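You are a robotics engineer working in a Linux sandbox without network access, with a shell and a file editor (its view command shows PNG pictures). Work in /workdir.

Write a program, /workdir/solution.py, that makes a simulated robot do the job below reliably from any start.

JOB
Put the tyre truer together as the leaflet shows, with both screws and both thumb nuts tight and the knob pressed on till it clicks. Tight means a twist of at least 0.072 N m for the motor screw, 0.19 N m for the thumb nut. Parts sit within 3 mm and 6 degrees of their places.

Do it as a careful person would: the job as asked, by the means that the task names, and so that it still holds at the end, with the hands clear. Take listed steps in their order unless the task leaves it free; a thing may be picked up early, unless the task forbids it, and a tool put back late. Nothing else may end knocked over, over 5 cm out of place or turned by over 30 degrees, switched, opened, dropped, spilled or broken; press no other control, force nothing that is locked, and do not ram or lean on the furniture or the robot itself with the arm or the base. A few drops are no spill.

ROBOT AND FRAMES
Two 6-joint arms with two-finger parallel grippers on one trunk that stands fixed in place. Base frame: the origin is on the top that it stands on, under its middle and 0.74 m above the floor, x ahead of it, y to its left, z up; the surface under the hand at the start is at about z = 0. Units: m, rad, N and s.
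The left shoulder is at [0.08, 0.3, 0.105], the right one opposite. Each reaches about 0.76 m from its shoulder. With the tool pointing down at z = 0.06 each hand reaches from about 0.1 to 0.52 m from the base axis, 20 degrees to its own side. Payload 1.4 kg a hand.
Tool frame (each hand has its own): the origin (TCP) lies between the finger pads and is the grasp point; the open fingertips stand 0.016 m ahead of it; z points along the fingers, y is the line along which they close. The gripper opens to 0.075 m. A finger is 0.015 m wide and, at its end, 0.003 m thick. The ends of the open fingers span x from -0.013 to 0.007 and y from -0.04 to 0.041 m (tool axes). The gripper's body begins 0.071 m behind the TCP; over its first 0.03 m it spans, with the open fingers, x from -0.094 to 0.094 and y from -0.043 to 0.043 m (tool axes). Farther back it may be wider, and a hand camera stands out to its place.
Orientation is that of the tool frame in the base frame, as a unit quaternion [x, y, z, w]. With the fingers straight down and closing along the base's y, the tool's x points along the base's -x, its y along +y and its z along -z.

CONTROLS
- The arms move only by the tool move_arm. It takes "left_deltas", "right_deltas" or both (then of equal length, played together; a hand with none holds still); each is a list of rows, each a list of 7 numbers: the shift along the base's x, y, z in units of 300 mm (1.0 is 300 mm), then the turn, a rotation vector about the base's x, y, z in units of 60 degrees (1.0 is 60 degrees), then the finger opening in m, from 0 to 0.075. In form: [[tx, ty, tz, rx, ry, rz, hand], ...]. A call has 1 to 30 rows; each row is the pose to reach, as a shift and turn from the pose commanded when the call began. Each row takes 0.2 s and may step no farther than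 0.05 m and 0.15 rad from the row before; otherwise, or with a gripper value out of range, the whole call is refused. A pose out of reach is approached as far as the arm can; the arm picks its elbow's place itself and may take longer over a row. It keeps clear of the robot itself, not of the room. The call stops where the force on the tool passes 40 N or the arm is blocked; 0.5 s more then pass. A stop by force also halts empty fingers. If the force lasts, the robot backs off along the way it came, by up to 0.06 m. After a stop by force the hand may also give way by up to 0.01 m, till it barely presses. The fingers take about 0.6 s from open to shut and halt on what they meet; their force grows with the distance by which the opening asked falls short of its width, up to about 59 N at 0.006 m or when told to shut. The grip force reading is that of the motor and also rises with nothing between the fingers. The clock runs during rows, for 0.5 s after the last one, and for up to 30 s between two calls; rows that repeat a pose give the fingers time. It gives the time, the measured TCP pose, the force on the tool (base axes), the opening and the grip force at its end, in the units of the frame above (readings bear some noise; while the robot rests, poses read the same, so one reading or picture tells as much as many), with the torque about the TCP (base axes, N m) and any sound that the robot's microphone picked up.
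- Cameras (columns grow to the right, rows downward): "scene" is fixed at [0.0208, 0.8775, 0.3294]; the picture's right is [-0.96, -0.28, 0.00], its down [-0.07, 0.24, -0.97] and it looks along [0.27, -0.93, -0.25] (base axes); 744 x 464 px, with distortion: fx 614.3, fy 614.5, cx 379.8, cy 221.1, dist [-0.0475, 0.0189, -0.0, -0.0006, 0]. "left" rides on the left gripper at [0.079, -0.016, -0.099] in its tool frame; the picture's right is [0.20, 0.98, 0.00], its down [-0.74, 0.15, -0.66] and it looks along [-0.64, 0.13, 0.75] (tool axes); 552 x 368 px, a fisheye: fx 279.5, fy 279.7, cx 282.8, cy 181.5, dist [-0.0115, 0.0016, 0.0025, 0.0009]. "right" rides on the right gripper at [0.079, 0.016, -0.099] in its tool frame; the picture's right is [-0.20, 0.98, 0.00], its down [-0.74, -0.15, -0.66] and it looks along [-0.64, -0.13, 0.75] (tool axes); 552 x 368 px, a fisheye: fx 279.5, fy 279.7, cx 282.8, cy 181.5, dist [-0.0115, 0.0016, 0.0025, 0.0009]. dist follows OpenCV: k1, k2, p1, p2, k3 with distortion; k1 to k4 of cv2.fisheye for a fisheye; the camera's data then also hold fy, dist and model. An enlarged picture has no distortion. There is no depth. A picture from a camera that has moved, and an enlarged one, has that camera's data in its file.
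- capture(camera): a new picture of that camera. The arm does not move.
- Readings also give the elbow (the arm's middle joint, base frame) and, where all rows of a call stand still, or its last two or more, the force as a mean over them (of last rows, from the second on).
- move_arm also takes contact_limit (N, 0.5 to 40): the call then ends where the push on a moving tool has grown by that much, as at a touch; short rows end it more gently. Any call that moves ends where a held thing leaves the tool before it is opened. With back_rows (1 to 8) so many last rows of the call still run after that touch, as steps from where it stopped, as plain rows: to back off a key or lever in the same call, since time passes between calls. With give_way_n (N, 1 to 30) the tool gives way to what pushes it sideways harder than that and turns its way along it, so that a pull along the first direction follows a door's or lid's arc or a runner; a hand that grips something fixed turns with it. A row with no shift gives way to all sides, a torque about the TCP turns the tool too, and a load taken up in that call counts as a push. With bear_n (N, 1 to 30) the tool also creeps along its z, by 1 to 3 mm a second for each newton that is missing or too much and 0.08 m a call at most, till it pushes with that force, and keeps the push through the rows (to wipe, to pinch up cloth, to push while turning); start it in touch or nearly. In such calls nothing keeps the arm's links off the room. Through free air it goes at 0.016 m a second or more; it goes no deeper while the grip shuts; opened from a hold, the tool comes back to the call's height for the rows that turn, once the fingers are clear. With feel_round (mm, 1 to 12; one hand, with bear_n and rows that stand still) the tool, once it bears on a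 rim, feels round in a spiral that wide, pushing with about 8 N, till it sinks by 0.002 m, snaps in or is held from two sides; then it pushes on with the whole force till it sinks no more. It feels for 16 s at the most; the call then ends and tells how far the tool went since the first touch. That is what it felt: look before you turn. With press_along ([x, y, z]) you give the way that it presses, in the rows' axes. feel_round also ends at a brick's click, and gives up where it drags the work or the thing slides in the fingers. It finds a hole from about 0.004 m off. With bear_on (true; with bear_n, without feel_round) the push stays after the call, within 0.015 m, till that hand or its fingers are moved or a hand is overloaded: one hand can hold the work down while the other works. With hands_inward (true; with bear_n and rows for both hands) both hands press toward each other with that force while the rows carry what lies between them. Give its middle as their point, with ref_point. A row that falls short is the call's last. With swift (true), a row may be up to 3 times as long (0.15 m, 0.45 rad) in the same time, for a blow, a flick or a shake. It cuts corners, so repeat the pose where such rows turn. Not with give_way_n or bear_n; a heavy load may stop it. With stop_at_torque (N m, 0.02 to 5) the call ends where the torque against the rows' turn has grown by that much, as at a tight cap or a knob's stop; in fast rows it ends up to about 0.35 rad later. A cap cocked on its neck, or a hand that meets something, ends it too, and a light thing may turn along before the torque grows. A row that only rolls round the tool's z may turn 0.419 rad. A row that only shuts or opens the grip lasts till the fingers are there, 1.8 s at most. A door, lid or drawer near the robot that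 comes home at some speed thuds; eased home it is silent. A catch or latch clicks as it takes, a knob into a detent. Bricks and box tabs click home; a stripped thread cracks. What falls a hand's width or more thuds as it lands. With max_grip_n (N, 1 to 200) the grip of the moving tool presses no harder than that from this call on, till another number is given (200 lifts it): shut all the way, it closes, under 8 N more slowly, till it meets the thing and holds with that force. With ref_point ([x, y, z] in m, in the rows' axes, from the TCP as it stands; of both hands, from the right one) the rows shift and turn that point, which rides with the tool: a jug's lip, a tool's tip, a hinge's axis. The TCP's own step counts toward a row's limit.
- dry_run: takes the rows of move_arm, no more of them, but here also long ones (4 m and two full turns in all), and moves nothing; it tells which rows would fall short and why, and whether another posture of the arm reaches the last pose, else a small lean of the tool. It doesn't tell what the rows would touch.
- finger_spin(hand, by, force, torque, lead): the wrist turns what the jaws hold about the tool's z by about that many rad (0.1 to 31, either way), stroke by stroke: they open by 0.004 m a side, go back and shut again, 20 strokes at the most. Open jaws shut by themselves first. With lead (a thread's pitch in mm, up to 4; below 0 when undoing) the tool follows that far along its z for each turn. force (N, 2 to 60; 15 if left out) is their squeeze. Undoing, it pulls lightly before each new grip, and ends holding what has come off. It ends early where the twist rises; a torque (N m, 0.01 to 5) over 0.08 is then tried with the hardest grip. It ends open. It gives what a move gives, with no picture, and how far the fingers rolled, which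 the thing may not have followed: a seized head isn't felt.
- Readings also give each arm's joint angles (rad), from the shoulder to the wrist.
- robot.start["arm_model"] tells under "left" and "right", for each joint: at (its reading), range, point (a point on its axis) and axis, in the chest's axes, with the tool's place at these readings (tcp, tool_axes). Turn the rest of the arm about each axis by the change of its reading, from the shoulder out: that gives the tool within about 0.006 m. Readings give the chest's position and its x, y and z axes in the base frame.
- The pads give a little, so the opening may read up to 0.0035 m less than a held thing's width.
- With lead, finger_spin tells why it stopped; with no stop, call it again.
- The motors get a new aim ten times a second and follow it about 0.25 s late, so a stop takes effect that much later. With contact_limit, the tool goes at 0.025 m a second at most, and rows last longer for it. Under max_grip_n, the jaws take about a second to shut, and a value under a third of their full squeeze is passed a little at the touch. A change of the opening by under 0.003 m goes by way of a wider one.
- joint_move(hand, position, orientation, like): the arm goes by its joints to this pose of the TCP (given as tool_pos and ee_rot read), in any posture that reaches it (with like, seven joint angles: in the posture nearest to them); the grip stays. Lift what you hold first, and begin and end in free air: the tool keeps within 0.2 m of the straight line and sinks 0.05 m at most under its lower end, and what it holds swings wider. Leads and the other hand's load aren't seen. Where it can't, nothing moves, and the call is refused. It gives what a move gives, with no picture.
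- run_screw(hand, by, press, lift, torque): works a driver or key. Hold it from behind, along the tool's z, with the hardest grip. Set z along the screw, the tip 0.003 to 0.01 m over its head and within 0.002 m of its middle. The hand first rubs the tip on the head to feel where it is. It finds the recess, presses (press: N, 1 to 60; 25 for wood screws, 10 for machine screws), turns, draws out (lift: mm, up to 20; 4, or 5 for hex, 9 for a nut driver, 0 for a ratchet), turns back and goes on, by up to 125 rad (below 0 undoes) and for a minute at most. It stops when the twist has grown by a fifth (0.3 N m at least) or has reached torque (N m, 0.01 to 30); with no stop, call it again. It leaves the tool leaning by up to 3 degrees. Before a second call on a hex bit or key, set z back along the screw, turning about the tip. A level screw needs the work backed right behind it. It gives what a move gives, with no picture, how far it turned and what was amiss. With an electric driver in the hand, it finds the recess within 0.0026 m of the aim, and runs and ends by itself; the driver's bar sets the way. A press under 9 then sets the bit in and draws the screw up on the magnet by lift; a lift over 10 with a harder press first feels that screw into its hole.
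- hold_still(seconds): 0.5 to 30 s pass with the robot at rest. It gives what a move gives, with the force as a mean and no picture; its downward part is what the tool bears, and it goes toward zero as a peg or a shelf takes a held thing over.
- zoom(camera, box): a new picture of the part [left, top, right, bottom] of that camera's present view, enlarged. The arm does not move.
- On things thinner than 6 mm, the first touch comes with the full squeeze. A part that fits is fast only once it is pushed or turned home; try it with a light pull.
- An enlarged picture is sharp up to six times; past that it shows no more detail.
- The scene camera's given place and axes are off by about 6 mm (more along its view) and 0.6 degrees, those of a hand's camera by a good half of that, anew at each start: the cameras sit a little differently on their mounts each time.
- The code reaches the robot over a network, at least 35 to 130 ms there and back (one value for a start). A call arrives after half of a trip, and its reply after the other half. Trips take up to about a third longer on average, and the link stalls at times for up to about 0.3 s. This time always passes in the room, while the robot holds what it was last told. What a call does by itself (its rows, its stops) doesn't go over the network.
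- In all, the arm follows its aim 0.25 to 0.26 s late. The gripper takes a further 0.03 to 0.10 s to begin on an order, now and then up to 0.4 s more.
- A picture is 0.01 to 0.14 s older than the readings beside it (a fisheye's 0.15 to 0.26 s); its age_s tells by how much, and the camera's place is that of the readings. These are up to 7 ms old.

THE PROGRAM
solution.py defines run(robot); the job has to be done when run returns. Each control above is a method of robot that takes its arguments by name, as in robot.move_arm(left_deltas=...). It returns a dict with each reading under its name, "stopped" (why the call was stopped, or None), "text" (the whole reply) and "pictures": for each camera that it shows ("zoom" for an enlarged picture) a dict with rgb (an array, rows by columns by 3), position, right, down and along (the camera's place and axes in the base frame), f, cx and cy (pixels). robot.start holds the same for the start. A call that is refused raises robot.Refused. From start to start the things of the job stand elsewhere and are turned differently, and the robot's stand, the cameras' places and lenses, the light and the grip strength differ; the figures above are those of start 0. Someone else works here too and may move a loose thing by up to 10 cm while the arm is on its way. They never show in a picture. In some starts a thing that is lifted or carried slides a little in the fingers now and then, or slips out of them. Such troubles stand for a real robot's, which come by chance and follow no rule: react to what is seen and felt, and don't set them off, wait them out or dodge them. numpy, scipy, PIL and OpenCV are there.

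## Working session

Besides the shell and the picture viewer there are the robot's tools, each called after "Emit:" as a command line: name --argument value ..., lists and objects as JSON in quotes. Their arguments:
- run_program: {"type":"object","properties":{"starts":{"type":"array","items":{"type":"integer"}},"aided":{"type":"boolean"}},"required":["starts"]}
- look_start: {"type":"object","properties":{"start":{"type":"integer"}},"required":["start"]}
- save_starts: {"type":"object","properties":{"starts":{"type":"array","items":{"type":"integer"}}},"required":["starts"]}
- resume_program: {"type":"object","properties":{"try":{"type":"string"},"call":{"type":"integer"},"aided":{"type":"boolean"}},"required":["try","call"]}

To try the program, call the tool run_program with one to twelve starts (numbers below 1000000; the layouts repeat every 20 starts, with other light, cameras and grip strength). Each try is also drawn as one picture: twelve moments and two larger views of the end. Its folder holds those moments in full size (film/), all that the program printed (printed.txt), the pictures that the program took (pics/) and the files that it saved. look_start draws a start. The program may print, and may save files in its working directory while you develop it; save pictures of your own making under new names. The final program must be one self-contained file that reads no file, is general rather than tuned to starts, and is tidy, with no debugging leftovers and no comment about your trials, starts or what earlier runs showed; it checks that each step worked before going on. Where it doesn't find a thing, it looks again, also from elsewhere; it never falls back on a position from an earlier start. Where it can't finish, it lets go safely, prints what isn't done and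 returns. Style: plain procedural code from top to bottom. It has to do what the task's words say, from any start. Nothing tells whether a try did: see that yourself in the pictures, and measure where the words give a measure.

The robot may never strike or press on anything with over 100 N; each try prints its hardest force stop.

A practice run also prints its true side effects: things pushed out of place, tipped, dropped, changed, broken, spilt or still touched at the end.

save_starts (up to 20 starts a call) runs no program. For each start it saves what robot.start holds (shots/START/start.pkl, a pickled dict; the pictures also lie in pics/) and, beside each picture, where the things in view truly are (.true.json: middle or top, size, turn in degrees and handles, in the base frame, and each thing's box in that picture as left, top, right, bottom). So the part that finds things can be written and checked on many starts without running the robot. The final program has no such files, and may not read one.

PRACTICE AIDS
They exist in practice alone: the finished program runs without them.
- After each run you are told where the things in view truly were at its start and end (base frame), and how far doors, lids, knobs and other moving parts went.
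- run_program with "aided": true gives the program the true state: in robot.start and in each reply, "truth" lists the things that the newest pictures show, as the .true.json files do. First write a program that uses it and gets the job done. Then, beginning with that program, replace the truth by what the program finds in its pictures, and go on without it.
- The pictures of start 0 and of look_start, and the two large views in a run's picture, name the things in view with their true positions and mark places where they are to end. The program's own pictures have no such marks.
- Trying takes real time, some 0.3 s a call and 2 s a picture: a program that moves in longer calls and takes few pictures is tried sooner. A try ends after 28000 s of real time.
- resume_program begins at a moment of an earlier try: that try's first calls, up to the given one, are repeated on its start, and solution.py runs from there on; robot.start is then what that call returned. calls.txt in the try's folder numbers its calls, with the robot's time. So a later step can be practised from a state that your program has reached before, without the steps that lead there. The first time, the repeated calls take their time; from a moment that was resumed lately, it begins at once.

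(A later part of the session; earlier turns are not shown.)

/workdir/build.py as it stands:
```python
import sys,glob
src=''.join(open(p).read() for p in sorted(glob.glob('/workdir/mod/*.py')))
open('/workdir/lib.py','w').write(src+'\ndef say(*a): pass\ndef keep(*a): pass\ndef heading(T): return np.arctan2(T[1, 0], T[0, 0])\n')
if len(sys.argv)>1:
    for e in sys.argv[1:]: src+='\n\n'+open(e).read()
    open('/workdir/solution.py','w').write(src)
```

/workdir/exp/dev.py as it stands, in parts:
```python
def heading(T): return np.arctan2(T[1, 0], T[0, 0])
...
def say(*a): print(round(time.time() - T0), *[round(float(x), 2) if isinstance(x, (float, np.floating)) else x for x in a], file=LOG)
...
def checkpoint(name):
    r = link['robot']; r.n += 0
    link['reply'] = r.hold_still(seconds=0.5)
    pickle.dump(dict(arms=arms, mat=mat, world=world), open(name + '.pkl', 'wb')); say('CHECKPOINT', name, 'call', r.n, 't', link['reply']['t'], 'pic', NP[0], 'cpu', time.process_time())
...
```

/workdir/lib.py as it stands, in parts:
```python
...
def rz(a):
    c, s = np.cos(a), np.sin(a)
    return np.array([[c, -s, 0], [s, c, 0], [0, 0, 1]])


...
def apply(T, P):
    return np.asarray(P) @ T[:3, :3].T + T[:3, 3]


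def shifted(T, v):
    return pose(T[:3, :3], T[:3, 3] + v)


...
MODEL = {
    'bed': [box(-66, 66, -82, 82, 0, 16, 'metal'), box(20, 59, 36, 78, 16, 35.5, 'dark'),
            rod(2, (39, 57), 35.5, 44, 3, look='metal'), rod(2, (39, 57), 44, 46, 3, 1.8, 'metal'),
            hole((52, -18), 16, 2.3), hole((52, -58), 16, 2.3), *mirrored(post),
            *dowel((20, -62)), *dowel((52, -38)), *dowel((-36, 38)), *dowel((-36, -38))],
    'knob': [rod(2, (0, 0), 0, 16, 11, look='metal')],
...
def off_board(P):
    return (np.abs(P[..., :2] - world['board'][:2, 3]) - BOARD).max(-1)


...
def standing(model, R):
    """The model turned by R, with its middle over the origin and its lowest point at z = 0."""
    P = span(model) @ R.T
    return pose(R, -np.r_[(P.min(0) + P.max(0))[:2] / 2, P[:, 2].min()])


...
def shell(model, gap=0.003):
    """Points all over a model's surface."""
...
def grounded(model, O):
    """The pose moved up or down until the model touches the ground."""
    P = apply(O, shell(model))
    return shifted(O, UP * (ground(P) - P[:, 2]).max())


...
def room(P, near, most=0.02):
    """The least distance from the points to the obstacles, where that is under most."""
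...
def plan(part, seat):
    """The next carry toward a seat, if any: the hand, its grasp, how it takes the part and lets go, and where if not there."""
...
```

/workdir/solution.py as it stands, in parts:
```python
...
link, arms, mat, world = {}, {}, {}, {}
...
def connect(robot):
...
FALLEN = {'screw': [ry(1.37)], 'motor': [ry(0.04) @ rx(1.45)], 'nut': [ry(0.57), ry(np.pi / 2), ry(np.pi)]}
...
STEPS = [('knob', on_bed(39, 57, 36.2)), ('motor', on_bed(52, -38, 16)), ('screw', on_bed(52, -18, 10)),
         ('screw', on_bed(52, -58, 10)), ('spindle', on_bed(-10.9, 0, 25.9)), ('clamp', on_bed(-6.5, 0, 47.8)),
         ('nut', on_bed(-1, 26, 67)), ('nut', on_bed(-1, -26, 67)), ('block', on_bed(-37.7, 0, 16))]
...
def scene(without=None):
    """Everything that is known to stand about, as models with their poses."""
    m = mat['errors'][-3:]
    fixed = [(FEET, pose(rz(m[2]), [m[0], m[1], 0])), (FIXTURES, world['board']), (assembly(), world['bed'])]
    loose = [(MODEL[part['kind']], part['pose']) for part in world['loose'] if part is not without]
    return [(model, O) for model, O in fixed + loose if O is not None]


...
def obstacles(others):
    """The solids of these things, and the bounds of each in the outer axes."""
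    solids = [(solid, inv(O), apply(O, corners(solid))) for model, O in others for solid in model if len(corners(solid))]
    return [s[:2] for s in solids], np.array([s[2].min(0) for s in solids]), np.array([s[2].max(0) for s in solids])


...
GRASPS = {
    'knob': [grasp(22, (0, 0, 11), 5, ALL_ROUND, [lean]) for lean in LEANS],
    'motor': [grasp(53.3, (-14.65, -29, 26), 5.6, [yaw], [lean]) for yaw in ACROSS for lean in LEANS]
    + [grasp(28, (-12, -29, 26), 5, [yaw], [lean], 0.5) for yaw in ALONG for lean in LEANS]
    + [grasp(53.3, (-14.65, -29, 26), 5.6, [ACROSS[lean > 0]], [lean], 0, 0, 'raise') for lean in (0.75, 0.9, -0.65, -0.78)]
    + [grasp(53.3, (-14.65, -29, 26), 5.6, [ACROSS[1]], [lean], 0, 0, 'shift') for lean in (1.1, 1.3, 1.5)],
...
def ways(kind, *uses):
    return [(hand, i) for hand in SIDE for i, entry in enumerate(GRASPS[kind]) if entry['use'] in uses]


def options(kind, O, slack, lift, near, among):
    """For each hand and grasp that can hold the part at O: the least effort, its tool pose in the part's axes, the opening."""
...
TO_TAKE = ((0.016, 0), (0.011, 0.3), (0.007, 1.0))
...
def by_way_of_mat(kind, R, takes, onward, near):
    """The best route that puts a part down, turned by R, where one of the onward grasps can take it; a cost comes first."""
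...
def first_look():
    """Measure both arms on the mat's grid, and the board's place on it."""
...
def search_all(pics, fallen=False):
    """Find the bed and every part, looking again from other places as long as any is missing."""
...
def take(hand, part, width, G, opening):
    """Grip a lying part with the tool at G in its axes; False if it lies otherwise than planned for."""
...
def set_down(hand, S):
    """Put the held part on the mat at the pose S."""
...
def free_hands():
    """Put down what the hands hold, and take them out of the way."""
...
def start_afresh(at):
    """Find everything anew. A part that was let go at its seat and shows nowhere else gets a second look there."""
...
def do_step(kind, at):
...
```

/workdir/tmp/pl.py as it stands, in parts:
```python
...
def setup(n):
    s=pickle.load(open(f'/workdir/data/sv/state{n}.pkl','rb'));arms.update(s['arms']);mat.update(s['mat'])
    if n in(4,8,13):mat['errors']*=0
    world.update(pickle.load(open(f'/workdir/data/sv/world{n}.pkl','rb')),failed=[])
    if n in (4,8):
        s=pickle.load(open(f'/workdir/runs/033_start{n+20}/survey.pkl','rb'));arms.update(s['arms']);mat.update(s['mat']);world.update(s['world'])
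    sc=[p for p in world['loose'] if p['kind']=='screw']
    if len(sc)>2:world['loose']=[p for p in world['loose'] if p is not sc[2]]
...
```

```bash
cd /workdir && cat > exp/r6.py <<'EOF'
def motor(): return next(p for p in world['loose'] if p['kind'] == 'motor')

def forced(uses, yaws=None):
    global ALL_ROUND
    for _ in range(3):
        part = motor(); near = obstacles(scene(part))
        takes = options('motor', part['pose'], TO_TAKE, 0.025, near, ways('motor', *uses))
        if not takes: return say('no take')
        keep_all = ALL_ROUND
        if yaws is not None: ALL_ROUND = yaws
        route = by_way_of_mat('motor', FALLEN['motor'][0], takes, dict.fromkeys(ways('motor', 'shift'), (0.5,)), near)
        ALL_ROUND = keep_all
        if route[0] == np.inf: return say('no route')
        _, hand, i, (_, G, opening), (_, H, _), stage = route
        say('PLAN forced', hand, i, stage[:3, 3] * 1e3, heading(stage))
        if take(hand, part, GRASPS['motor'][i]['width'], G, opening):
            set_down(hand, stage)
            return True

def main(robot):
    connect(robot)
    search_all(first_look())
    kind, at = STEPS[1]
    try:
        if not forced(['raise']): return free_hands()
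        start_afresh(at)
        a = np.random.default_rng(int(abs(motor()['pose'][0, 3]) * 1e6)).uniform(0, 2 * np.pi)
        if forced(['shift'], a + np.arange(4) * 0.2): start_afresh(at)
    except Trouble as t:
        say('TROUBLE', t); start_afresh(at)
    checkpoint('fallen')
    do_step(kind, at)
    free_hands()
EOF
python build.py exp/dev.py exp/r6.py && python -m py_compile solution.py; ls tmp/*.py | tr '\n' ' '; ls data/sv | head -5; grep -l "plan(" tmp/*.py
```

```text
tmp/an148.py tmp/bed1.py tmp/bed2.py tmp/cov.py tmp/cov2.py tmp/cov3.py tmp/cov4.py tmp/cov5.py tmp/cover.py tmp/det.py tmp/dim9.py tmp/dims.py tmp/e1.py tmp/e2.py tmp/e3.py tmp/e52.py tmp/e54.py tmp/e70.py tmp/e71.py tmp/e72.py tmp/e73.py tmp/ed.py tmp/f_move_old.py tmp/final_043.py tmp/final_046.py tmp/final_051.py tmp/final_053.py tmp/fing.py tmp/fing2.py tmp/fit1.py tmp/fit2.py tmp/fit3.py tmp/ins9.py tmp/kin0.py tmp/lean9.py tmp/lie.py tmp/ly.py tmp/m153.py tmp/mont2.py tmp/pl.py tmp/plot.py tmp/rest1.py tmp/rest10.py tmp/rest9.py tmp/seat.py tmp/seat2.py tmp/seat3.py tmp/show.py tmp/slid.py tmp/slid2.py tmp/snug.py tmp/st.py tmp/strokes.py tmp/survey.py tmp/sv.py tmp/t.py tmp/tidy1.py tmp/tries.py tmp/vis1.py tmp/walls.py 0.pkl
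1.pkl
10.pkl
11.pkl
12.pkl
tmp/cov.py
tmp/cov3.py
tmp/cov4.py
tmp/cov5.py
tmp/e70.py
tmp/final_043.py
tmp/final_046.py
tmp/final_051.py
tmp/final_053.py
tmp/lie.py
tmp/pl.py
```

```bash
cd /workdir && cat tmp/cov5.py; nproc
```

```text
from pl import *
N=int(sys.argv[2]); out=[]
for n in eval(sys.argv[1]):
    rng=np.random.default_rng(n+100); setup(n); t0=time.time(); line=f'{n:2d}'; kind='screw'
    for kind,at in STEPS[:4]:
        mine=[p for p in world['loose'] if p['kind']==kind]
        if not mine: world['fitted'].append((kind,at)); continue
        part=mine[0];seat=world['bed']@at;home=part['pose']; loose=list(world['loose'])
        if kind=='screw':
            near=obstacles(scene(part)); k=0
            while k<N:
                d=rng.uniform(0.02,0.1)*rz(rng.uniform(0,7))[:,0]; R=rz(rng.uniform(0,2*np.pi))@FALLEN['screw'][0]
                O=grounded(MODEL[kind],shifted(standing(MODEL[kind],R),(home[:3,3]+d)*[1,1,0])); P=apply(O,shell(MODEL[kind]))
                if room(P,near)<0.001 or P[:,0].max()>world['board'][0,3]+0.16 or (off_board(P).max()>0 and off_board(P).min()<0): continue
                k+=1; part['pose']=O; res=''; world['loose']=list(loose)
                for j in range(7):
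                    r=plan(part,seat)
                    if not r:
                        ap=lambda o: room(P,obstacles([(MODEL[o['kind']],o['pose'])]),0.1)
                        c=[o for o in sorted(world['loose'],key=ap) if o is not part and ap(o)<0.06 and options(o['kind'],o['pose'],TO_TAKE,0.025,obstacles(scene(o)),ways(o['kind'],'fit','shift'))]
                        if not c: res+='X';break
                        res+=f'<{c[0]["kind"]}>'; world['loose']=[o for o in world['loose'] if o is not c[0]]; continue
                    h,i,take,put,S=r; res+=f'{h[0]}{i}'
                    if S is None:break
                    part['pose']=S
                out.append((n,kind,len(world['fitted']),O,res)); line+=' '+res
                if 'X' in res:
                    fixed=obstacles(scene(part)[:3])
                    line+=f'({O[0,3]:.3f},{O[1,3]:.3f},{np.degrees(heading(O)):.0f} '+' '.join(f'{room(P,obstacles([s]),0.2)*1e3:.0f}' for s in scene(part)[:3])+f' edge{off_board(P).mean()*1e3:.0f})'
        world['loose']=[p for p in loose if p is not part]
        world['fitted'].append((kind,at))
    print(line,f'{time.time()-t0:.0f}s',flush=True)
print(sum('X' in o[-1] for o in out),'of',len(out))
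pickle.dump(out,open(f'cov_{sys.argv[3]}.pkl','wb'))
2
```

```bash
cd /workdir/tmp && cat > cov6.py <<'EOF'
from pl import *
N=int(sys.argv[2]); out=[]
for n in eval(sys.argv[1]):
    rng=np.random.default_rng(n+100); setup(n); t0=time.time(); line=f'{n:2d}'; kind,at=STEPS[1]
    world['loose']=[p for p in world['loose'] if p['kind']!='knob']; world['fitted']=list(STEPS[:1])
    mine=[p for p in world['loose'] if p['kind']==kind]
    if not mine: continue
    part=mine[0];seat=world['bed']@at;home=part['pose']; near=obstacles(scene(part)); k=0
    while k<N:
        d=rng.uniform(0.0,0.1)*rz(rng.uniform(0,7))[:,0]; R=rz(rng.uniform(0,2*np.pi))@FALLEN[kind][0]
        O=grounded(MODEL[kind],shifted(standing(MODEL[kind],R),(home[:3,3]+d)*[1,1,0])); P=apply(O,shell(MODEL[kind]))
        if room(P,near)<0.001 or P[:,0].max()>world['board'][0,3]+0.16 or (off_board(P).max()>0 and off_board(P).min()<0): continue
        k+=1; part['pose']=O; res=''
        for j in range(6):
            r=plan(part,seat)
            if not r: res+='X';break
            h,i,take,put,S=r; res+=f'{h[0]}{i}'
            if S is None:break
            part['pose']=S
        out.append(res); line+=' '+res
        if 'X' in res: line+=f'({O[0,3]:.3f},{O[1,3]:.3f},{np.degrees(heading(O)):.0f} {room(P,near,0.2)*1e3:.0f})'
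    print(line,f'{time.time()-t0:.0f}s',flush=True)
print(sum('X' in o for o in out),'of',len(out))
EOF
nohup python cov6.py 'range(0,20,2)' 4 > cov6.txt 2>&1 &
sleep 45; cat /workdir/tmp/cov6.txt
```

```text
 0 l30l1 l30l1 l34l28l1 X(0.422,0.251,-179 50) 2s
 2 r30r1 l28r1 l34r30r1 l34r30r1 4s
 4 X(0.458,-0.041,78 9) r31r0 l34r30r0 r31r0 2s
 6 l34l29r1 l34l29r1 r31r1 l33l29r1 4s
 8 X(0.154,0.147,-160 33) l30l1 l29r3 l31l1 2s
10 X(0.419,0.295,-45 3) l34l29r1 l34l29r1 l30l1 3s
12 l34l28r1 r31r1 r31r1 l30r1 2s
14 l29r1 l31l1 l33r28r1 l34r28r1 4s
16 X(0.141,-0.047,-145 30) l30r1 l30r1 l29r1 2s
18 l29r1 r34r29r1 r31r1 X(0.268,0.148,-131 6) 2s
6 of 40
```

Emit:
run_program --starts '[220,221,222,223,224,225,226,229,230,232,253,239]'

```text
start 220: the program ran to its end; ended at 462 s after 270 calls; force stops 0; side effects: none; picture: runs/056_start220/film.png
truly, at the start (base frame, m): truer motor middle [0.389, 0.254, 0.027], turned 161.0 degrees; wheel spindle middle [0.475, -0.292, 0.021], turned -177.0 degrees; spindle clamp middle [0.195, 0.158, 0.013], turned 172.0 degrees; abrasive block middle [0.274, -0.212, 0.025], turned -9.0 degrees; motor screw middle [0.464, 0.151, 0.014], turned 57.0 degrees; motor screw middle [0.291, 0.353, 0.014], turned 135.0 degrees; thumb nut middle [0.357, -0.308, 0.013], turned -19.0 degrees; thumb nut middle [0.458, -0.184, 0.013], turned -9.0 degrees; speed knob middle [0.255, 0.203, 0.014], turned -146.0 degrees; stubby screwdriver middle [0.389, 0.371, 0.054], turned 76.0 degrees; truer bed middle [0.378, 0.075, 0.043], turned -90.0 degrees; truer work board middle [0.37, 0.075, 0.02], turned -90.0 degrees; truer leaflet middle [0.645, 0.058, 0.133], turned -91.0 degrees
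truly, at the end (base frame, m): truer motor middle [0.411, 0.041, 0.043], turned -90.0 degrees; wheel spindle middle [0.475, -0.288, 0.021], turned -177.0 degrees; spindle clamp middle [0.195, 0.158, 0.013], turned 172.0 degrees; abrasive block middle [0.274, -0.213, 0.025], turned -10.0 degrees; motor screw middle [0.464, 0.151, 0.014], turned 57.0 degrees; motor screw middle [0.291, 0.353, 0.014], turned 135.0 degrees; thumb nut middle [0.357, -0.308, 0.013], turned -19.0 degrees; thumb nut middle [0.458, -0.184, 0.013], turned -9.0 degrees; speed knob middle [0.255, 0.203, 0.014], turned -146.0 degrees; stubby screwdriver middle [0.388, 0.371, 0.054], turned 73.0 degrees; truer work board middle [0.37, 0.075, 0.02], turned -90.0 degrees; truer bed middle [0.378, 0.075, 0.043], turned -90.0 degrees

start 221: the program ran to its end; ended at 74 s after 58 calls; force stops 0; side effects: none; picture: runs/056_start221/film.png
truly, at the start (base frame, m): truer motor middle [0.424, 0.092, 0.027], turned -116.0 degrees; wheel spindle middle [0.434, -0.346, 0.021], turned 173.0 degrees; spindle clamp middle [0.434, -0.229, 0.016], turned -99.0 degrees; abrasive block middle [0.218, -0.372, 0.025], turned -63.0 degrees; motor screw middle [0.26, 0.244, 0.014], turned 44.0 degrees; thumb nut middle [0.206, -0.012, 0.013], turned 77.0 degrees; thumb nut middle [0.343, -0.348, 0.013], turned 126.0 degrees; speed knob middle [0.167, -0.086, 0.014], turned -151.0 degrees; stubby screwdriver middle [0.339, 0.221, 0.054], turned 76.0 degrees; truer bed middle [0.328, -0.075, 0.043], turned -90.0 degrees; truer work board middle [0.32, -0.075, 0.02], turned -90.0 degrees; truer leaflet middle [0.592, -0.075, 0.133], turned -90.0 degrees
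truly, at the end (base frame, m): truer motor middle [0.424, 0.092, 0.027], turned -116.0 degrees; wheel spindle middle [0.434, -0.346, 0.021], turned 173.0 degrees; spindle clamp middle [0.434, -0.229, 0.016], turned -99.0 degrees; abrasive block middle [0.218, -0.372, 0.025], turned -63.0 degrees; motor screw middle [0.26, 0.244, 0.014], turned 44.0 degrees; thumb nut middle [0.206, -0.012, 0.013], turned 77.0 degrees; thumb nut middle [0.343, -0.348, 0.013], turned 126.0 degrees; speed knob middle [0.167, -0.086, 0.014], turned -151.0 degrees; stubby screwdriver middle [0.339, 0.221, 0.054], turned 76.0 degrees; truer bed middle [0.328, -0.075, 0.043], turned -90.0 degrees; truer work board middle [0.32, -0.075, 0.02], turned -90.0 degrees

start 222: the program ran to its end; ended at 74 s after 58 calls; force stops 0; side effects: none; picture: runs/056_start222/film.png
truly, at the start (base frame, m): truer motor middle [0.459, 0.155, 0.027], turned 45.0 degrees; wheel spindle middle [0.488, -0.146, 0.021], turned -88.0 degrees; spindle clamp middle [0.229, -0.284, 0.016], turned 153.0 degrees; abrasive block middle [0.188, -0.138, 0.024], turned -152.0 degrees; motor screw middle [0.511, 0.081, 0.014], turned 45.0 degrees; motor screw middle [0.273, -0.063, 0.014], turned 131.0 degrees; thumb nut middle [0.256, 0.077, 0.013], turned -94.0 degrees; thumb nut middle [0.425, -0.424, 0.013], turned 68.0 degrees; speed knob middle [0.283, 0.258, 0.014], turned -144.0 degrees; stubby screwdriver middle [0.389, 0.271, 0.054], turned 76.0 degrees; truer bed middle [0.378, -0.025, 0.043], turned -90.0 degrees; truer work board middle [0.37, -0.025, 0.02], turned -90.0 degrees; truer leaflet middle [0.645, 0.002, 0.133], turned -90.0 degrees
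truly, at the end (base frame, m): truer motor middle [0.459, 0.155, 0.027], turned 45.0 degrees; wheel spindle middle [0.488, -0.146, 0.021], turned -88.0 degrees; spindle clamp middle [0.229, -0.284, 0.016], turned 153.0 degrees; abrasive block middle [0.188, -0.138, 0.024], turned -152.0 degrees; motor screw middle [0.511, 0.081, 0.014], turned 45.0 degrees; motor screw middle [0.273, -0.063, 0.014], turned 131.0 degrees; thumb nut middle [0.256, 0.077, 0.013], turned -94.0 degrees; thumb nut middle [0.425, -0.424, 0.013], turned 68.0 degrees; speed knob middle [0.283, 0.258, 0.014], turned -144.0 degrees; stubby screwdriver middle [0.389, 0.271, 0.054], turned 76.0 degrees; red tape gun middle [0.199, 0.792, 0.029], turned 2.0 degrees; truer bed middle [0.378, -0.025, 0.043], turned -90.0 degrees; truer work board middle [0.37, -0.025, 0.02], turned -90.0 degrees

start 223: the program ran to its end; ended at 793 s after 431 calls; force stops 0; side effects: truer motor is still touched; picture: runs/056_start223/film.png
truly, at the start (base frame, m): truer motor middle [0.284, 0.218, 0.027], turned -28.0 degrees; wheel spindle middle [0.483, -0.254, 0.021], turned 49.0 degrees; spindle clamp middle [0.27, -0.246, 0.016], turned -33.0 degrees; abrasive block middle [0.459, -0.383, 0.025], turned 68.0 degrees; motor screw middle [0.375, 0.114, 0.014], turned 92.0 degrees; motor screw middle [0.52, 0.145, 0.014], turned 63.0 degrees; thumb nut middle [0.234, -0.137, 0.013], turned 95.0 degrees; thumb nut middle [0.504, -0.014, 0.013], turned 73.0 degrees; speed knob middle [0.221, 0.142, 0.014], turned 84.0 degrees; stubby screwdriver middle [0.388, 0.271, 0.054], turned 64.0 degrees; truer bed middle [0.378, -0.025, 0.043], turned -90.0 degrees; truer work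 board middle [0.37, -0.025, 0.02], turned -90.0 degrees; truer leaflet middle [0.642, -0.025, 0.133], turned -90.0 degrees
truly, at the end (base frame, m): truer motor middle [0.305, 0.209, 0.038], turned -22.0 degrees; wheel spindle middle [0.481, -0.252, 0.021], turned 49.0 degrees; spindle clamp middle [0.27, -0.246, 0.016], turned -33.0 degrees; abrasive block middle [0.46, -0.383, 0.025], turned 68.0 degrees; motor screw middle [0.376, 0.114, 0.014], turned 92.0 degrees; motor screw middle [0.521, 0.145, 0.014], turned 63.0 degrees; thumb nut middle [0.235, -0.137, 0.013], turned 95.0 degrees; thumb nut middle [0.505, -0.014, 0.013], turned 73.0 degrees; speed knob middle [0.222, 0.142, 0.014], turned 84.0 degrees; stubby screwdriver middle [0.393, 0.271, 0.054], turned 152.0 degrees; truer work board middle [0.371, -0.025, 0.02], turned -90.0 degrees; truer bed middle [0.379, -0.025, 0.043], turned -90.0 degrees; truer leaflet middle [0.642, -0.025, 0.133], turned -90.0 degrees
Setback with the motor: the motor is not where it was.
Setback with the motor: the motor is not where it was.
Setback with the motor: the motor is not where it was.
Setback with the motor: the motor is not where it was.
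Setback with the motor: the motor is not where it was.
Setback with the motor: the motor is not where it was.

start 224: the program ran to its end; ended at 74 s after 58 calls; force stops 0; side effects: none; picture: runs/056_start224/film.png
truly, at the start (base frame, m): truer motor middle [0.449, 0.046, 0.027], turned -132.0 degrees; wheel spindle middle [0.433, -0.27, 0.021], turned -117.0 degrees; spindle clamp middle [0.233, -0.396, 0.016], turned -137.0 degrees; abrasive block middle [0.462, -0.471, 0.025], turned 71.0 degrees; motor screw middle [0.345, 0.048, 0.014], turned 99.0 degrees; thumb nut middle [0.375, -0.004, 0.013], turned -27.0 degrees; thumb nut middle [0.354, -0.262, 0.013], turned 125.0 degrees; speed knob middle [0.377, 0.044, 0.014], turned 76.0 degrees; stubby screwdriver middle [0.389, 0.171, 0.054], turned 76.0 degrees; truer bed middle [0.378, -0.125, 0.043], turned -90.0 degrees; truer work board middle [0.37, -0.125, 0.02], turned -90.0 degrees; truer leaflet middle [0.642, -0.125, 0.133], turned -90.0 degrees; red tape gun middle [0.199, 0.692, 0.029], turned 2.0 degrees
truly, at the end (base frame, m): truer motor middle [0.449, 0.046, 0.027], turned -132.0 degrees; wheel spindle middle [0.433, -0.27, 0.021], turned -117.0 degrees; spindle clamp middle [0.233, -0.396, 0.016], turned -137.0 degrees; abrasive block middle [0.462, -0.471, 0.025], turned 71.0 degrees; motor screw middle [0.345, 0.048, 0.014], turned 99.0 degrees; thumb nut middle [0.375, -0.004, 0.013], turned -27.0 degrees; thumb nut middle [0.354, -0.262, 0.013], turned 125.0 degrees; speed knob middle [0.377, 0.044, 0.014], turned 76.0 degrees; stubby screwdriver middle [0.389, 0.171, 0.054], turned 76.0 degrees; red tape gun middle [0.199, 0.692, 0.029],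 turned 2.0 degrees; truer bed middle [0.378, -0.125, 0.043], turned -90.0 degrees; truer work board middle [0.37, -0.125, 0.02], turned -90.0 degrees

start 225: the program ran to its end; ended at 70 s after 57 calls; force stops 0; side effects: none; picture: runs/056_start225/film.png
truly, at the start (base frame, m): truer motor middle [0.351, 0.213, 0.027], turned -170.0 degrees; wheel spindle middle [0.157, 0.045, 0.021], turned -106.0 degrees; spindle clamp middle [0.26, -0.216, 0.016], turned -117.0 degrees; abrasive block middle [0.427, -0.088, 0.025], turned -121.0 degrees; motor screw middle [0.438, 0.043, 0.014], turned -66.0 degrees; motor screw middle [0.262, 0.401, 0.014], turned 30.0 degrees; thumb nut middle [0.429, 0.19, 0.013], turned 155.0 degrees; thumb nut middle [0.167, -0.186, 0.013], turned 144.0 degrees; speed knob middle [0.406, 0.327, 0.014], turned -104.0 degrees; stubby screwdriver middle [0.339, 0.371, 0.054], turned 76.0 degrees; truer bed middle [0.328, 0.075, 0.043], turned -90.0 degrees; truer work board middle [0.32, 0.075, 0.02], turned -90.0 degrees; truer leaflet middle [0.592, 0.075, 0.133], turned -90.0 degrees
truly, at the end (base frame, m): truer motor middle [0.351, 0.213, 0.027], turned -170.0 degrees; wheel spindle middle [0.157, 0.045, 0.021], turned -106.0 degrees; spindle clamp middle [0.26, -0.216, 0.016], turned -117.0 degrees; abrasive block middle [0.427, -0.088, 0.025], turned -121.0 degrees; motor screw middle [0.438, 0.043, 0.014], turned -66.0 degrees; motor screw middle [0.262, 0.401, 0.014], turned 30.0 degrees; thumb nut middle [0.429, 0.19, 0.013], turned 155.0 degrees; thumb nut middle [0.167, -0.186, 0.013], turned 144.0 degrees; speed knob middle [0.406, 0.327, 0.014], turned -104.0 degrees; stubby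 screwdriver middle [0.339, 0.371, 0.054], turned 76.0 degrees; truer work board middle [0.32, 0.075, 0.02], turned -90.0 degrees; truer bed middle [0.328, 0.075, 0.043], turned -90.0 degrees

start 226: the program ran to its end; ended at 77 s after 58 calls; force stops 0; side effects: none; picture: runs/056_start226/film.png
truly, at the start (base frame, m): truer motor middle [0.382, 0.135, 0.027], turned 170.0 degrees; wheel spindle middle [0.351, -0.231, 0.021], turned -71.0 degrees; spindle clamp middle [0.238, -0.261, 0.016], turned -119.0 degrees; abrasive block middle [0.453, -0.337, 0.025], turned 27.0 degrees; motor screw middle [0.482, 0.163, 0.014], turned -66.0 degrees; motor screw middle [0.262, 0.047, 0.014], turned -97.0 degrees; thumb nut middle [0.493, -0.211, 0.013], turned -19.0 degrees; thumb nut middle [0.399, -0.436, 0.013], turned -116.0 degrees; speed knob middle [0.197, 0.135, 0.011], turned -101.0 degrees; stubby screwdriver middle [0.389, 0.271, 0.054], turned 76.0 degrees; truer bed middle [0.378, -0.025, 0.043], turned -90.0 degrees; truer work board middle [0.37, -0.025, 0.02], turned -90.0 degrees; truer leaflet middle [0.648, -0.012, 0.133], turned -91.0 degrees
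truly, at the end (base frame, m): truer motor middle [0.382, 0.135, 0.027], turned 170.0 degrees; wheel spindle middle [0.351, -0.231, 0.021], turned -71.0 degrees; spindle clamp middle [0.238, -0.261, 0.016], turned -119.0 degrees; abrasive block middle [0.453, -0.337, 0.025], turned 27.0 degrees; motor screw middle [0.482, 0.163, 0.014], turned -66.0 degrees; motor screw middle [0.262, 0.047, 0.014], turned -97.0 degrees; thumb nut middle [0.493, -0.211, 0.013], turned -19.0 degrees; thumb nut middle [0.399, -0.436, 0.013], turned -116.0 degrees; speed knob middle [0.197, 0.135, 0.011], turned -101.0 degrees; stubby screwdriver middle [0.389, 0.271, 0.054], turned 76.0 degrees; red tape gun middle [0.199, 0.792, 0.029], turned 2.0 degrees; truer bed middle [0.378, -0.025, 0.043], turned -90.0 degrees; truer work board middle [0.37, -0.025, 0.02], turned -90.0 degrees

start 229: the program ran to its end; ended at 74 s after 58 calls; force stops 0; side effects: none; picture: runs/056_start229/film.png
truly, at the start (base frame, m): truer motor middle [0.416, 0.141, 0.027], turned 16.0 degrees; wheel spindle middle [0.17, -0.156, 0.021], turned 57.0 degrees; spindle clamp middle [0.359, -0.443, 0.016], turned 22.0 degrees; abrasive block middle [0.376, -0.363, 0.025], turned 168.0 degrees; motor screw middle [0.425, -0.067, 0.014], turned -137.0 degrees; motor screw middle [0.227, -0.024, 0.014], turned -71.0 degrees; thumb nut middle [0.192, -0.02, 0.013], turned -106.0 degrees; thumb nut middle [0.18, -0.329, 0.013], turned -86.0 degrees; speed knob middle [0.2, 0.148, 0.014], turned -17.0 degrees; stubby screwdriver middle [0.339, 0.221, 0.054], turned 76.0 degrees; truer bed middle [0.328, -0.075, 0.043], turned -90.0 degrees; truer work board middle [0.32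, -0.075, 0.02], turned -90.0 degrees; truer leaflet middle [0.592, -0.075, 0.133], turned -90.0 degrees
truly, at the end (base frame, m): truer motor middle [0.416, 0.141, 0.027], turned 16.0 degrees; wheel spindle middle [0.17, -0.156, 0.021], turned 57.0 degrees; spindle clamp middle [0.359, -0.443, 0.016], turned 22.0 degrees; abrasive block middle [0.376, -0.363, 0.025], turned 168.0 degrees; motor screw middle [0.425, -0.067, 0.014], turned -137.0 degrees; motor screw middle [0.227, -0.024, 0.014], turned -71.0 degrees; thumb nut middle [0.192, -0.02, 0.013], turned -106.0 degrees; thumb nut middle [0.18, -0.329, 0.013], turned -86.0 degrees; speed knob middle [0.2, 0.148, 0.014], turned -17.0 degrees; stubby screwdriver middle [0.339, 0.221, 0.054], turned 76.0 degrees; red tape gun middle [0.149, 0.742, 0.029], turned 2.0 degrees; truer bed middle [0.328, -0.075, 0.043], turned -90.0 degrees; truer work board middle [0.32, -0.075, 0.02], turned -90.0 degrees

start 230: the program ran to its end; ended at 108 s after 69 calls; force stops 0; side effects: truer motor is still touched; picture: runs/056_start230/film.png
truly, at the start (base frame, m): truer motor middle [0.421, 0.266, 0.027], turned 174.0 degrees; wheel spindle middle [0.138, -0.076, 0.016], turned 25.0 degrees; spindle clamp middle [0.274, -0.36, 0.016], turned 123.0 degrees; abrasive block middle [0.425, -0.261, 0.025], turned -147.0 degrees; motor screw middle [0.473, -0.062, 0.014], turned -179.0 degrees; motor screw middle [0.327, 0.224, 0.014], turned -11.0 degrees; thumb nut middle [0.236, -0.223, 0.013], turned -114.0 degrees; thumb nut middle [0.202, -0.157, 0.013], turned 103.0 degrees; speed knob middle [0.349, 0.178, 0.014], turned -90.0 degrees; stubby screwdriver middle [0.339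, 0.321, 0.054], turned 76.0 degrees; truer bed middle [0.328, 0.025, 0.043], turned -90.0 degrees; truer work board middle [0.32, 0.025, 0.02], turned -90.0 degrees; truer leaflet middle [0.592, 0.025, 0.133], turned -90.0 degrees
truly, at the end (base frame, m): truer motor middle [0.421, 0.266, 0.028], turned 174.0 degrees; wheel spindle middle [0.138, -0.076, 0.016], turned 25.0 degrees; spindle clamp middle [0.274, -0.36, 0.016], turned 123.0 degrees; abrasive block middle [0.425, -0.261, 0.025], turned -147.0 degrees; motor screw middle [0.473, -0.062, 0.014], turned -179.0 degrees; motor screw middle [0.327, 0.224, 0.014], turned -11.0 degrees; thumb nut middle [0.236, -0.223, 0.013], turned -114.0 degrees; thumb nut middle [0.202, -0.157, 0.013], turned 103.0 degrees; speed knob middle [0.349, 0.178, 0.014], turned -90.0 degrees; stubby screwdriver middle [0.339, 0.321, 0.054], turned 76.0 degrees; truer bed middle [0.328, 0.025, 0.043], turned -90.0 degrees; truer work board middle [0.32, 0.025, 0.02], turned -90.0 degrees; truer leaflet middle [0.592, 0.025, 0.133], turned -90.0 degrees

start 232: the program ran to its end; ended at 454 s after 263 calls; force stops 0; side effects: none; picture: runs/056_start232/film.png
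truly, at the start (base frame, m): truer motor middle [0.222, 0.071, 0.027], turned -136.0 degrees; wheel spindle middle [0.485, -0.228, 0.021], turned 104.0 degrees; spindle clamp middle [0.211, -0.165, 0.013], turned -170.0 degrees; abrasive block middle [0.396, -0.403, 0.025], turned -173.0 degrees; motor screw middle [0.318, 0.256, 0.014], turned -86.0 degrees; motor screw middle [0.474, 0.174, 0.014], turned 98.0 degrees; thumb nut middle [0.228, -0.263, 0.013], turned 111.0 degrees; thumb nut middle [0.26, -0.065, 0.013], turned -118.0 degrees; speed knob middle [0.322, 0.185, 0.014], turned 127.0 degrees; stubby screwdriver middle [0.389, 0.271, 0.054], turned 76.0 degrees; truer bed middle [0.378, -0.025, 0.043], turned -90.0 degrees; truer work board middle [0.37, -0.025, 0.02], turned -90.0 degrees; truer leaflet middle [0.642, -0.025, 0.133], turned -90.0 degrees
truly, at the end (base frame, m): truer motor middle [0.411, -0.059, 0.043], turned -90.0 degrees; wheel spindle middle [0.482, -0.229, 0.021], turned 104.0 degrees; spindle clamp middle [0.211, -0.165, 0.013], turned -171.0 degrees; abrasive block middle [0.396, -0.403, 0.025], turned -173.0 degrees; motor screw middle [0.318, 0.256, 0.014], turned -86.0 degrees; motor screw middle [0.474, 0.174, 0.014], turned 98.0 degrees; thumb nut middle [0.228, -0.263, 0.013], turned 111.0 degrees; speed knob middle [0.322, 0.185, 0.014], turned 127.0 degrees; stubby screwdriver middle [0.389, 0.271, 0.054], turned 74.0 degrees; red tape gun middle [0.199, 0.792, 0.029], turned 2.0 degrees; truer bed middle [0.378, -0.025, 0.043], turned -90.0 degrees; truer work board middle [0.37, -0.025, 0.02], turned -90.0 degrees

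start 253: the program ran to its end; ended at 74 s after 58 calls; force stops 0; side effects: none; picture: runs/056_start253/film.png
truly, at the start (base frame, m): truer motor middle [0.217, 0.25, 0.027], turned 30.0 degrees; wheel spindle middle [0.25, -0.383, 0.021], turned -92.0 degrees; spindle clamp middle [0.259, -0.245, 0.016], turned -90.0 degrees; abrasive block middle [0.324, -0.492, 0.025], turned -129.0 degrees; motor screw middle [0.198, 0.076, 0.014], turned 177.0 degrees; motor screw middle [0.464, 0.111, 0.014], turned -5.0 degrees; thumb nut middle [0.347, -0.405, 0.013], turned 49.0 degrees; thumb nut middle [0.146, 0.028, 0.009], turned -41.0 degrees; speed knob middle [0.165, -0.148, 0.014], turned 84.0 degrees; stubby screwdriver middle [0.339, 0.221, 0.054], turned 76.0 degrees; truer bed middle [0.328, -0.075, 0.043], turned -90.0 degrees; truer work board middle [0.32, -0.075, 0.02], turned -90.0 degrees; truer leaflet middle [0.595, -0.101, 0.133], turned -91.0 degrees
truly, at the end (base frame, m): truer motor middle [0.217, 0.25, 0.027], turned 30.0 degrees; wheel spindle middle [0.25, -0.383, 0.021], turned -92.0 degrees; spindle clamp middle [0.259, -0.245, 0.016], turned -90.0 degrees; abrasive block middle [0.324, -0.492, 0.025], turned -129.0 degrees; motor screw middle [0.198, 0.076, 0.014], turned 177.0 degrees; motor screw middle [0.464, 0.111, 0.014], turned -5.0 degrees; thumb nut middle [0.347, -0.405, 0.013], turned 49.0 degrees; thumb nut middle [0.146, 0.028, 0.009], turned -41.0 degrees; speed knob middle [0.165, -0.148, 0.014], turned 84.0 degrees; stubby screwdriver middle [0.339, 0.221, 0.054], turned 76.0 degrees; red tape gun middle [0.149, 0.742, 0.029], turned 2.0 degrees; truer bed middle [0.328, -0.075,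 0.043], turned -90.0 degrees; truer work board middle [0.32, -0.075, 0.02], turned -90.0 degrees

start 239: the program ran to its end; ended at 566 s after 334 calls; force stops 0; side effects: none; picture: runs/056_start239/film.png
truly, at the start (base frame, m): truer motor middle [0.434, 0.184, 0.027], turned -16.0 degrees; wheel spindle middle [0.412, -0.225, 0.021], turned 32.0 degrees; spindle clamp middle [0.228, -0.041, 0.016], turned 94.0 degrees; abrasive block middle [0.172, -0.213, 0.025], turned -95.0 degrees; motor screw middle [0.205, -0.1, 0.014], turned -6.0 degrees; thumb nut middle [0.335, -0.211, 0.013], turned 113.0 degrees; thumb nut middle [0.294, -0.096, 0.013], turned -178.0 degrees; speed knob middle [0.446, 0.031, 0.014], turned 171.0 degrees; stubby screwdriver middle [0.339, 0.321, 0.054], turned 76.0 degrees; truer bed middle [0.328, 0.025, 0.043], turned -90.0 degrees; truer work board middle [0.32, 0.025, 0.02], turned -90.0 degrees; truer leaflet middle [0.592, 0.025, 0.133], turned -90.0 degrees
truly, at the end (base frame, m): truer motor middle [0.361, -0.009, 0.043], turned -90.0 degrees; wheel spindle middle [0.41, -0.222, 0.021], turned 32.0 degrees; spindle clamp middle [0.228, -0.041, 0.016], turned 94.0 degrees; abrasive block middle [0.172, -0.213, 0.025], turned -95.0 degrees; motor screw middle [0.205, -0.1, 0.014], turned -6.0 degrees; thumb nut middle [0.335, -0.211, 0.013], turned 113.0 degrees; thumb nut middle [0.294, -0.096, 0.013], turned -178.0 degrees; speed knob middle [0.446, 0.031, 0.014], turned 171.0 degrees; stubby screwdriver middle [0.338, 0.321, 0.054], turned 72.0 degrees; truer work board middle [0.32, 0.025, 0.02], turned -90.0 degrees; truer bed middle [0.328, 0.025, 0.043], turned -90.0 degrees
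Setback with the motor: a pose is out of reach.
```

```bash
cd /workdir; cat tmp/cov6.txt; for d in runs/056_start*; do echo "== $d"; sed -n '/PLAN forced/,$p' $d/log.txt | grep -E "PLAN|found motor|over seat|TROUBLE|Trace|no route|no take" | sed -e 's/ F .*//' -e 's/  */ /g' | cut -c1-110; grep -E "no route|no take" $d/log.txt; done
```

```text
 0 l30l1 l30l1 l34l28l1 X(0.422,0.251,-179 50) 2s
 2 r30r1 l28r1 l34r30r1 l34r30r1 4s
 4 X(0.458,-0.041,78 9) r31r0 l34r30r0 r31r0 2s
 6 l34l29r1 l34l29r1 r31r1 l33l29r1 4s
 8 X(0.154,0.147,-160 33) l30l1 l29r3 l31l1 2s
10 X(0.419,0.295,-45 3) l34l29r1 l34l29r1 l30l1 3s
12 l34l28r1 r31r1 r31r1 l30r1 2s
14 l29r1 l31l1 l33r28r1 l34r28r1 4s
16 X(0.141,-0.047,-145 30) l30r1 l30r1 l29r1 2s
18 l29r1 r34r29r1 r31r1 X(0.268,0.148,-131 6) 2s
6 of 40
== runs/056_start220
175 PLAN forced left 28 [278.45 431.58 48.25] -2.62
340 found motor 0.86 (array([280.35, 429.92, 47.16]), -150, 80)
358 PLAN forced left 34 [255.9 -65.92 48.25] 0.96
501 found motor 0.74 (array([254.77, -65.03, 47.66]), 55, 82)
530 PLAN motor right 28 stage [264.44 -6.16 6. ] t 368.2
576 PLAN motor left 1 stage False t 399.4
666 over seat [ 0.07 -0.45 0.09 0.2 -1.7 -0.75] 0.82
== runs/056_start221
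173 no take
== runs/056_start222
167 no take
== runs/056_start223
175 PLAN forced left 31 [280.14 266.58 48.25] -0.52
242 TROUBLE the fingers did not get round the motor
335 found motor 0.82 (array([298.87, 230.3 , 6. ]), -28, 0)
362 PLAN motor left 7 stage [256.17 17.23 6. ] t 212.6
382 TROUBLE the motor is not where it was
467 found motor 0.81 (array([301.41, 229.31, 6. ]), -28, 0)
492 PLAN motor left 0 stage [261.54 8.46 6. ] t 308.9
524 TROUBLE the motor is not where it was
612 found motor 0.8 (array([305.43, 229.87, 6. ]), -17, 0)
628 PLAN motor left 8 stage [256.17 17.23 6. ] t 418.6
659 TROUBLE the motor is not where it was
748 found motor 0.8 (array([309.82, 228.8 , 6. ]), -17, 0)
764 PLAN motor left 1 stage [261.54 8.46 6. ] t 534.9
792 TROUBLE the motor is not where it was
875 found motor 0.81 (array([320.98, 224.95, 6. ]), -16, 0)
891 PLAN motor left 9 stage [261.54 8.46 6. ] t 646.3
920 TROUBLE the motor is not where it was
1010 found motor 0.8 (array([325.12, 221.83, 6. ]), -21, 0)
1025 PLAN motor left 3 stage [261.54 8.46 6. ] t 758.9
1056 TROUBLE the motor is not where it was
1056 Traceback (most recent call last):
== runs/056_start224
172 no take
== runs/056_start225
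190 no take
== runs/056_start226
186 no take
== runs/056_start229
175 no take
== runs/056_start230
185 PLAN forced left 30 [228.43 284.69 48.25] -2.62
224 TROUBLE a pose is out of reach
225 Traceback (most recent call last):
Traceback (most recent call last):
== runs/056_start232
192 PLAN forced right 30 [ 250.05 -381.84 48.25] 3.14
346 found motor 0.82 (array([ 250.6 , -383.34, 47.78]), -180, 82)
367 PLAN forced right 34 [ 319.01 -197.94 48.25] 0.18
502 found motor 0.73 (array([ 316.81, -196.66, 48.37]), 11, 83)
539 PLAN motor right 28 stage [ 315.7 -198.97 6. ] t 369.0
582 PLAN motor right 1 stage False t 396.5
653 over seat [ 0.03 0.1 0.28 -0.26 4.36 3.68] 0.84
== runs/056_start239
188 PLAN forced left 28 [272.84 387.85 48.25] -2.62
347 found motor 0.85 (array([276.22, 386.37, 46.84]), -149, 80)
367 PLAN forced left 32 [277.7 430.77 48.25] -0.29
516 found motor 0.86 (array([281.7 , 434.25, 47.31]), -16, 82)
547 PLAN motor left 30 stage [224.09 320.59 6. ] t 380.4
599 PLAN motor left 1 stage False t 414.6
599 TROUBLE a pose is out of reach
682 found motor 0.89 (array([223.6 , 320.33, 6. ]), 0, 0)
698 PLAN motor left 0 stage False t 492.1
791 over seat [ 0.03 -0.32 -0.06 -0.12 10.8 -4.8 ] 0.84
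== runs/056_start253
167 no take
```

```bash
cd /workdir && sed -n '/PLAN forced/,$p' runs/056_start223/log.txt | grep -v "found\|travel.*z 0.1[5-8]" | cut -c1-190 | head -48; echo; sed -n '/PLAN forced/,$p' runs/056_start230/log.txt | cut -c1-160 | head -40; echo; grep -n -B8 -A6 "TROUBLE" runs/056_start239/log.txt | cut -c1-160
```

```text
175 PLAN forced left 31 [280.14 266.58  48.25] -0.52
184   travel left z 0.14 to [276.37 217.71 111.04] t 90.3
188     look motor [-0.6  -0.12  0.   -0.    0.   10.03] 0.75 True
194     line up [  1.18   3.44 -10.45  14.81   6.15  13.38]
203     look motor [ 0.13  0.26 -0.   -0.    0.    1.12] 0.69 True
203     at grasp [  2.07  -0.92   2.15  -2.04 -23.56  -4.31]
211     look motor [-0.06 -0.01 -0.   -0.    0.   -1.97] 0.71 True
211     at grasp [  1.91  -1.54   3.11 -14.49 -14.09  -3.51]
219     look motor [ 0.07  0.09 -0.   -0.    0.   -1.75] 0.72 True
219     at grasp [  2.41  -1.05   1.53 -11.42 -14.44  -3.36]
230     look motor [-0.25  0.17  0.   -0.    0.   -2.97] 0.72 True
230     at grasp [  2.36  -1.27  -0.54  -6.19 -11.27  -2.21]
242     look motor [-0.32 -0.01 -0.   -0.    0.    0.86] 0.69 True
242     at grasp [  1.88  -1.17  -2.8    1.79 -18.57  -3.06]
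242 TROUBLE the fingers did not get round the motor
244 CUT None {'left hand out of reach, approached as far as the arm can': "row 1 (row 1: the arm can't take that pose from this posture; short by 0.0 m and 0.052 rad)"} aim [ 0.19  0.43  0.4
249   travel left z 0.14 to [250.   382.54 170.  ] t 118.2
361 CHECKPOINT fallen call 129 t 212.6 pic 50 cpu 47.11
362 PLAN motor left 7 stage [256.17  17.23   6.  ] t 212.6
366   travel left z 0.08 to [272.24 211.68  73.9 ] t 221.1
370     look motor [-0.43 -0.32  0.   -0.   -0.    2.42] 0.75 True
375     line up [-10.9   -0.78  -2.93  -9.39 -14.11   5.47]
382     look motor [-2.25 -0.84  0.    0.    0.    6.37] 0.19 True
382 TROUBLE the motor is not where it was
388   travel left z 0.09 to [250.   382.54 170.  ] t 238.2
492 PLAN motor left 0 stage [261.54   8.46   6.  ] t 308.9
506   travel left z 0.08 to [274.79 210.68  73.9 ] t 334.7
511     look motor [-0.62  0.5  -0.   -0.    0.    5.73] 0.84 True
516     line up [ -3.62  -2.66  -1.   -12.74 -15.38  23.27]
524     look motor [ 0.05  0.11 -0.   -0.   -0.   19.18] 0.11 True
524 TROUBLE the motor is not where it was
529   travel left z 0.09 to [250.   382.54 170.  ] t 347.9
628 PLAN motor left 8 stage [256.17  17.23   6.  ] t 418.6
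642   travel left z 0.08 to [283.41 207.81  73.79] t 448.2
646     look motor [-0.14 -0.45  0.   -0.   -0.    4.97] 0.75 True
651     line up [ -7.65   0.88  -2.56  -6.81 -18.39  10.05]
659     look motor [-1.68  0.69  0.    0.    0.   25.5 ] 0.15 True
659 TROUBLE the motor is not where it was
666   travel left z 0.09 to [250.   382.54 170.  ] t 464.9
764 PLAN motor left 1 stage [261.54   8.46   6.  ] t 534.9
776   travel left z 0.08 to [287.05 203.8   73.79] t 561.9
780     look motor [-0.39  0.28 -0.    0.    0.    9.18] 0.85 True
785     line up [  4.11  -1.67   2.95 -12.87 -40.72  29.87]
792     look motor [ 0.19  0.8  -0.   -0.    0.   14.07] 0.14 True
792 TROUBLE the motor is not where it was
797   travel left z 0.09 to [250.   382.54 170.  ] t 575.7
891 PLAN motor left 9 stage [261.54   8.46   6.  ] t 646.3
904   travel left z 0.08 to [298.3  199.86  73.79] t 674.6

185 PLAN forced left 30 [228.43 284.69  48.25] -2.62
198   travel left z 0.14 to [428.61 262.21  71.88] t 97.8
207     look motor [ 0.08  0.14  0.    0.   -0.   -2.17] 0.76 True
211     line up [-0.41  1.6  -1.73  4.38  1.9   8.04]
218     look motor [-0.12 -0.24  0.    0.   -0.   -0.51] 0.75 True
218     at grasp [-0.69  0.59 -0.28 -1.65  5.13 -2.61]
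220   gripped motor 52.5 54.0
223       in hand [ 0.36  0.12  0.64  2.4  21.34  1.34] 0.87
224 TROUBLE a pose is out of reach
225 Traceback (most recent call last):
  File "solution.py", line 2039, in main
    if not forced(['raise']): return free_hands()
           ~~~~~~^^^^^^^^^^^
  File "solution.py", line 2031, in forced
    set_down(hand, stage)
    ~~~~~~~~^^^^^^^^^^^^^
  File "solution.py", line 1639, in set_down
    hover_over(hand, S @ inv(load['held']))
    ~~~~~~~~~~^^^^^^^^^^^^^^^^^^^^^^^^^^^^^
  File "solution.py", line 1394, in hover_over
    travel(hand, above, jaws)
    ~~~~~~^^^^^^^^^^^^^^^^^^^
  File "solution.py", line 1337, in travel
    rise, fall = column(hand, A, z), column(hand, B, z)[::-1]
                                     ~~~~~~^^^^^^^^^^^^
  File "solution.py", line 1308, in column
    return [T] + [raised(hand, T, T[2, 3] + (z - T[2, 3]) * (i + 1) / n) for i in range(n)]
                  ~~~~~~^^^^^^^^^^^^^^^^^^^^^^^^^^^^^^^^^^^^^^^^^^^^^^^^
  File "solution.py", line 1301, in raised
    raise Trouble('a pose is out of reach')
<run_path>.Trouble: a pose is out of reach

During handling of the above exception, another exception occurred:

Traceback (most recent call last):
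  File "solution.py", line 2010, in run
    try: main(Counting(robot))
         ~~~~^^^^^^^^^^^^^^^^^
  File "solution.py", line 2044, in main
    say('TROUBLE', t); start_afresh(at)

154-572     at grasp [ 1.39  0.41  1.42 -0.81 -4.62 -1.61]
155-575   gripped motor 52.6 54.9
156-579       in hand [-0.12  0.    0.09  3.42  0.16  2.94] 0.82
157-584   travel left z 0.09 to [209.6  296.11  52.44] t 405.8
158-587       in hand [ 0.02  0.18 -0.14 -3.27 -2.9  -3.35] 0.81
159-592     line up [  0.26  -3.51   2.5  -18.08   3.02   3.42]
160-596     set down [ 0.28  0.1  -0.48  4.21 -2.33 -2.3 ] [0.1 0.3 1.9]
161-599 PLAN motor left 1 stage False t 414.6
162:599 TROUBLE a pose is out of reach
163-602   travel left z 0.08 to [250. 420. 170.] t 420.7
164-604   travel left z 0.17 to [330. 240. 170.] t 423.4
165-607   travel left z 0.17 to [440. 260. 170.] t 425.3
166-609   travel left z 0.17 to [370. 350. 170.] t 428.3
167-612   travel left z 0.17 to [360.   430.99 170.  ] t 429.9
168-614   travel left z 0.17 to [250. 400. 170.] t 431.7
```

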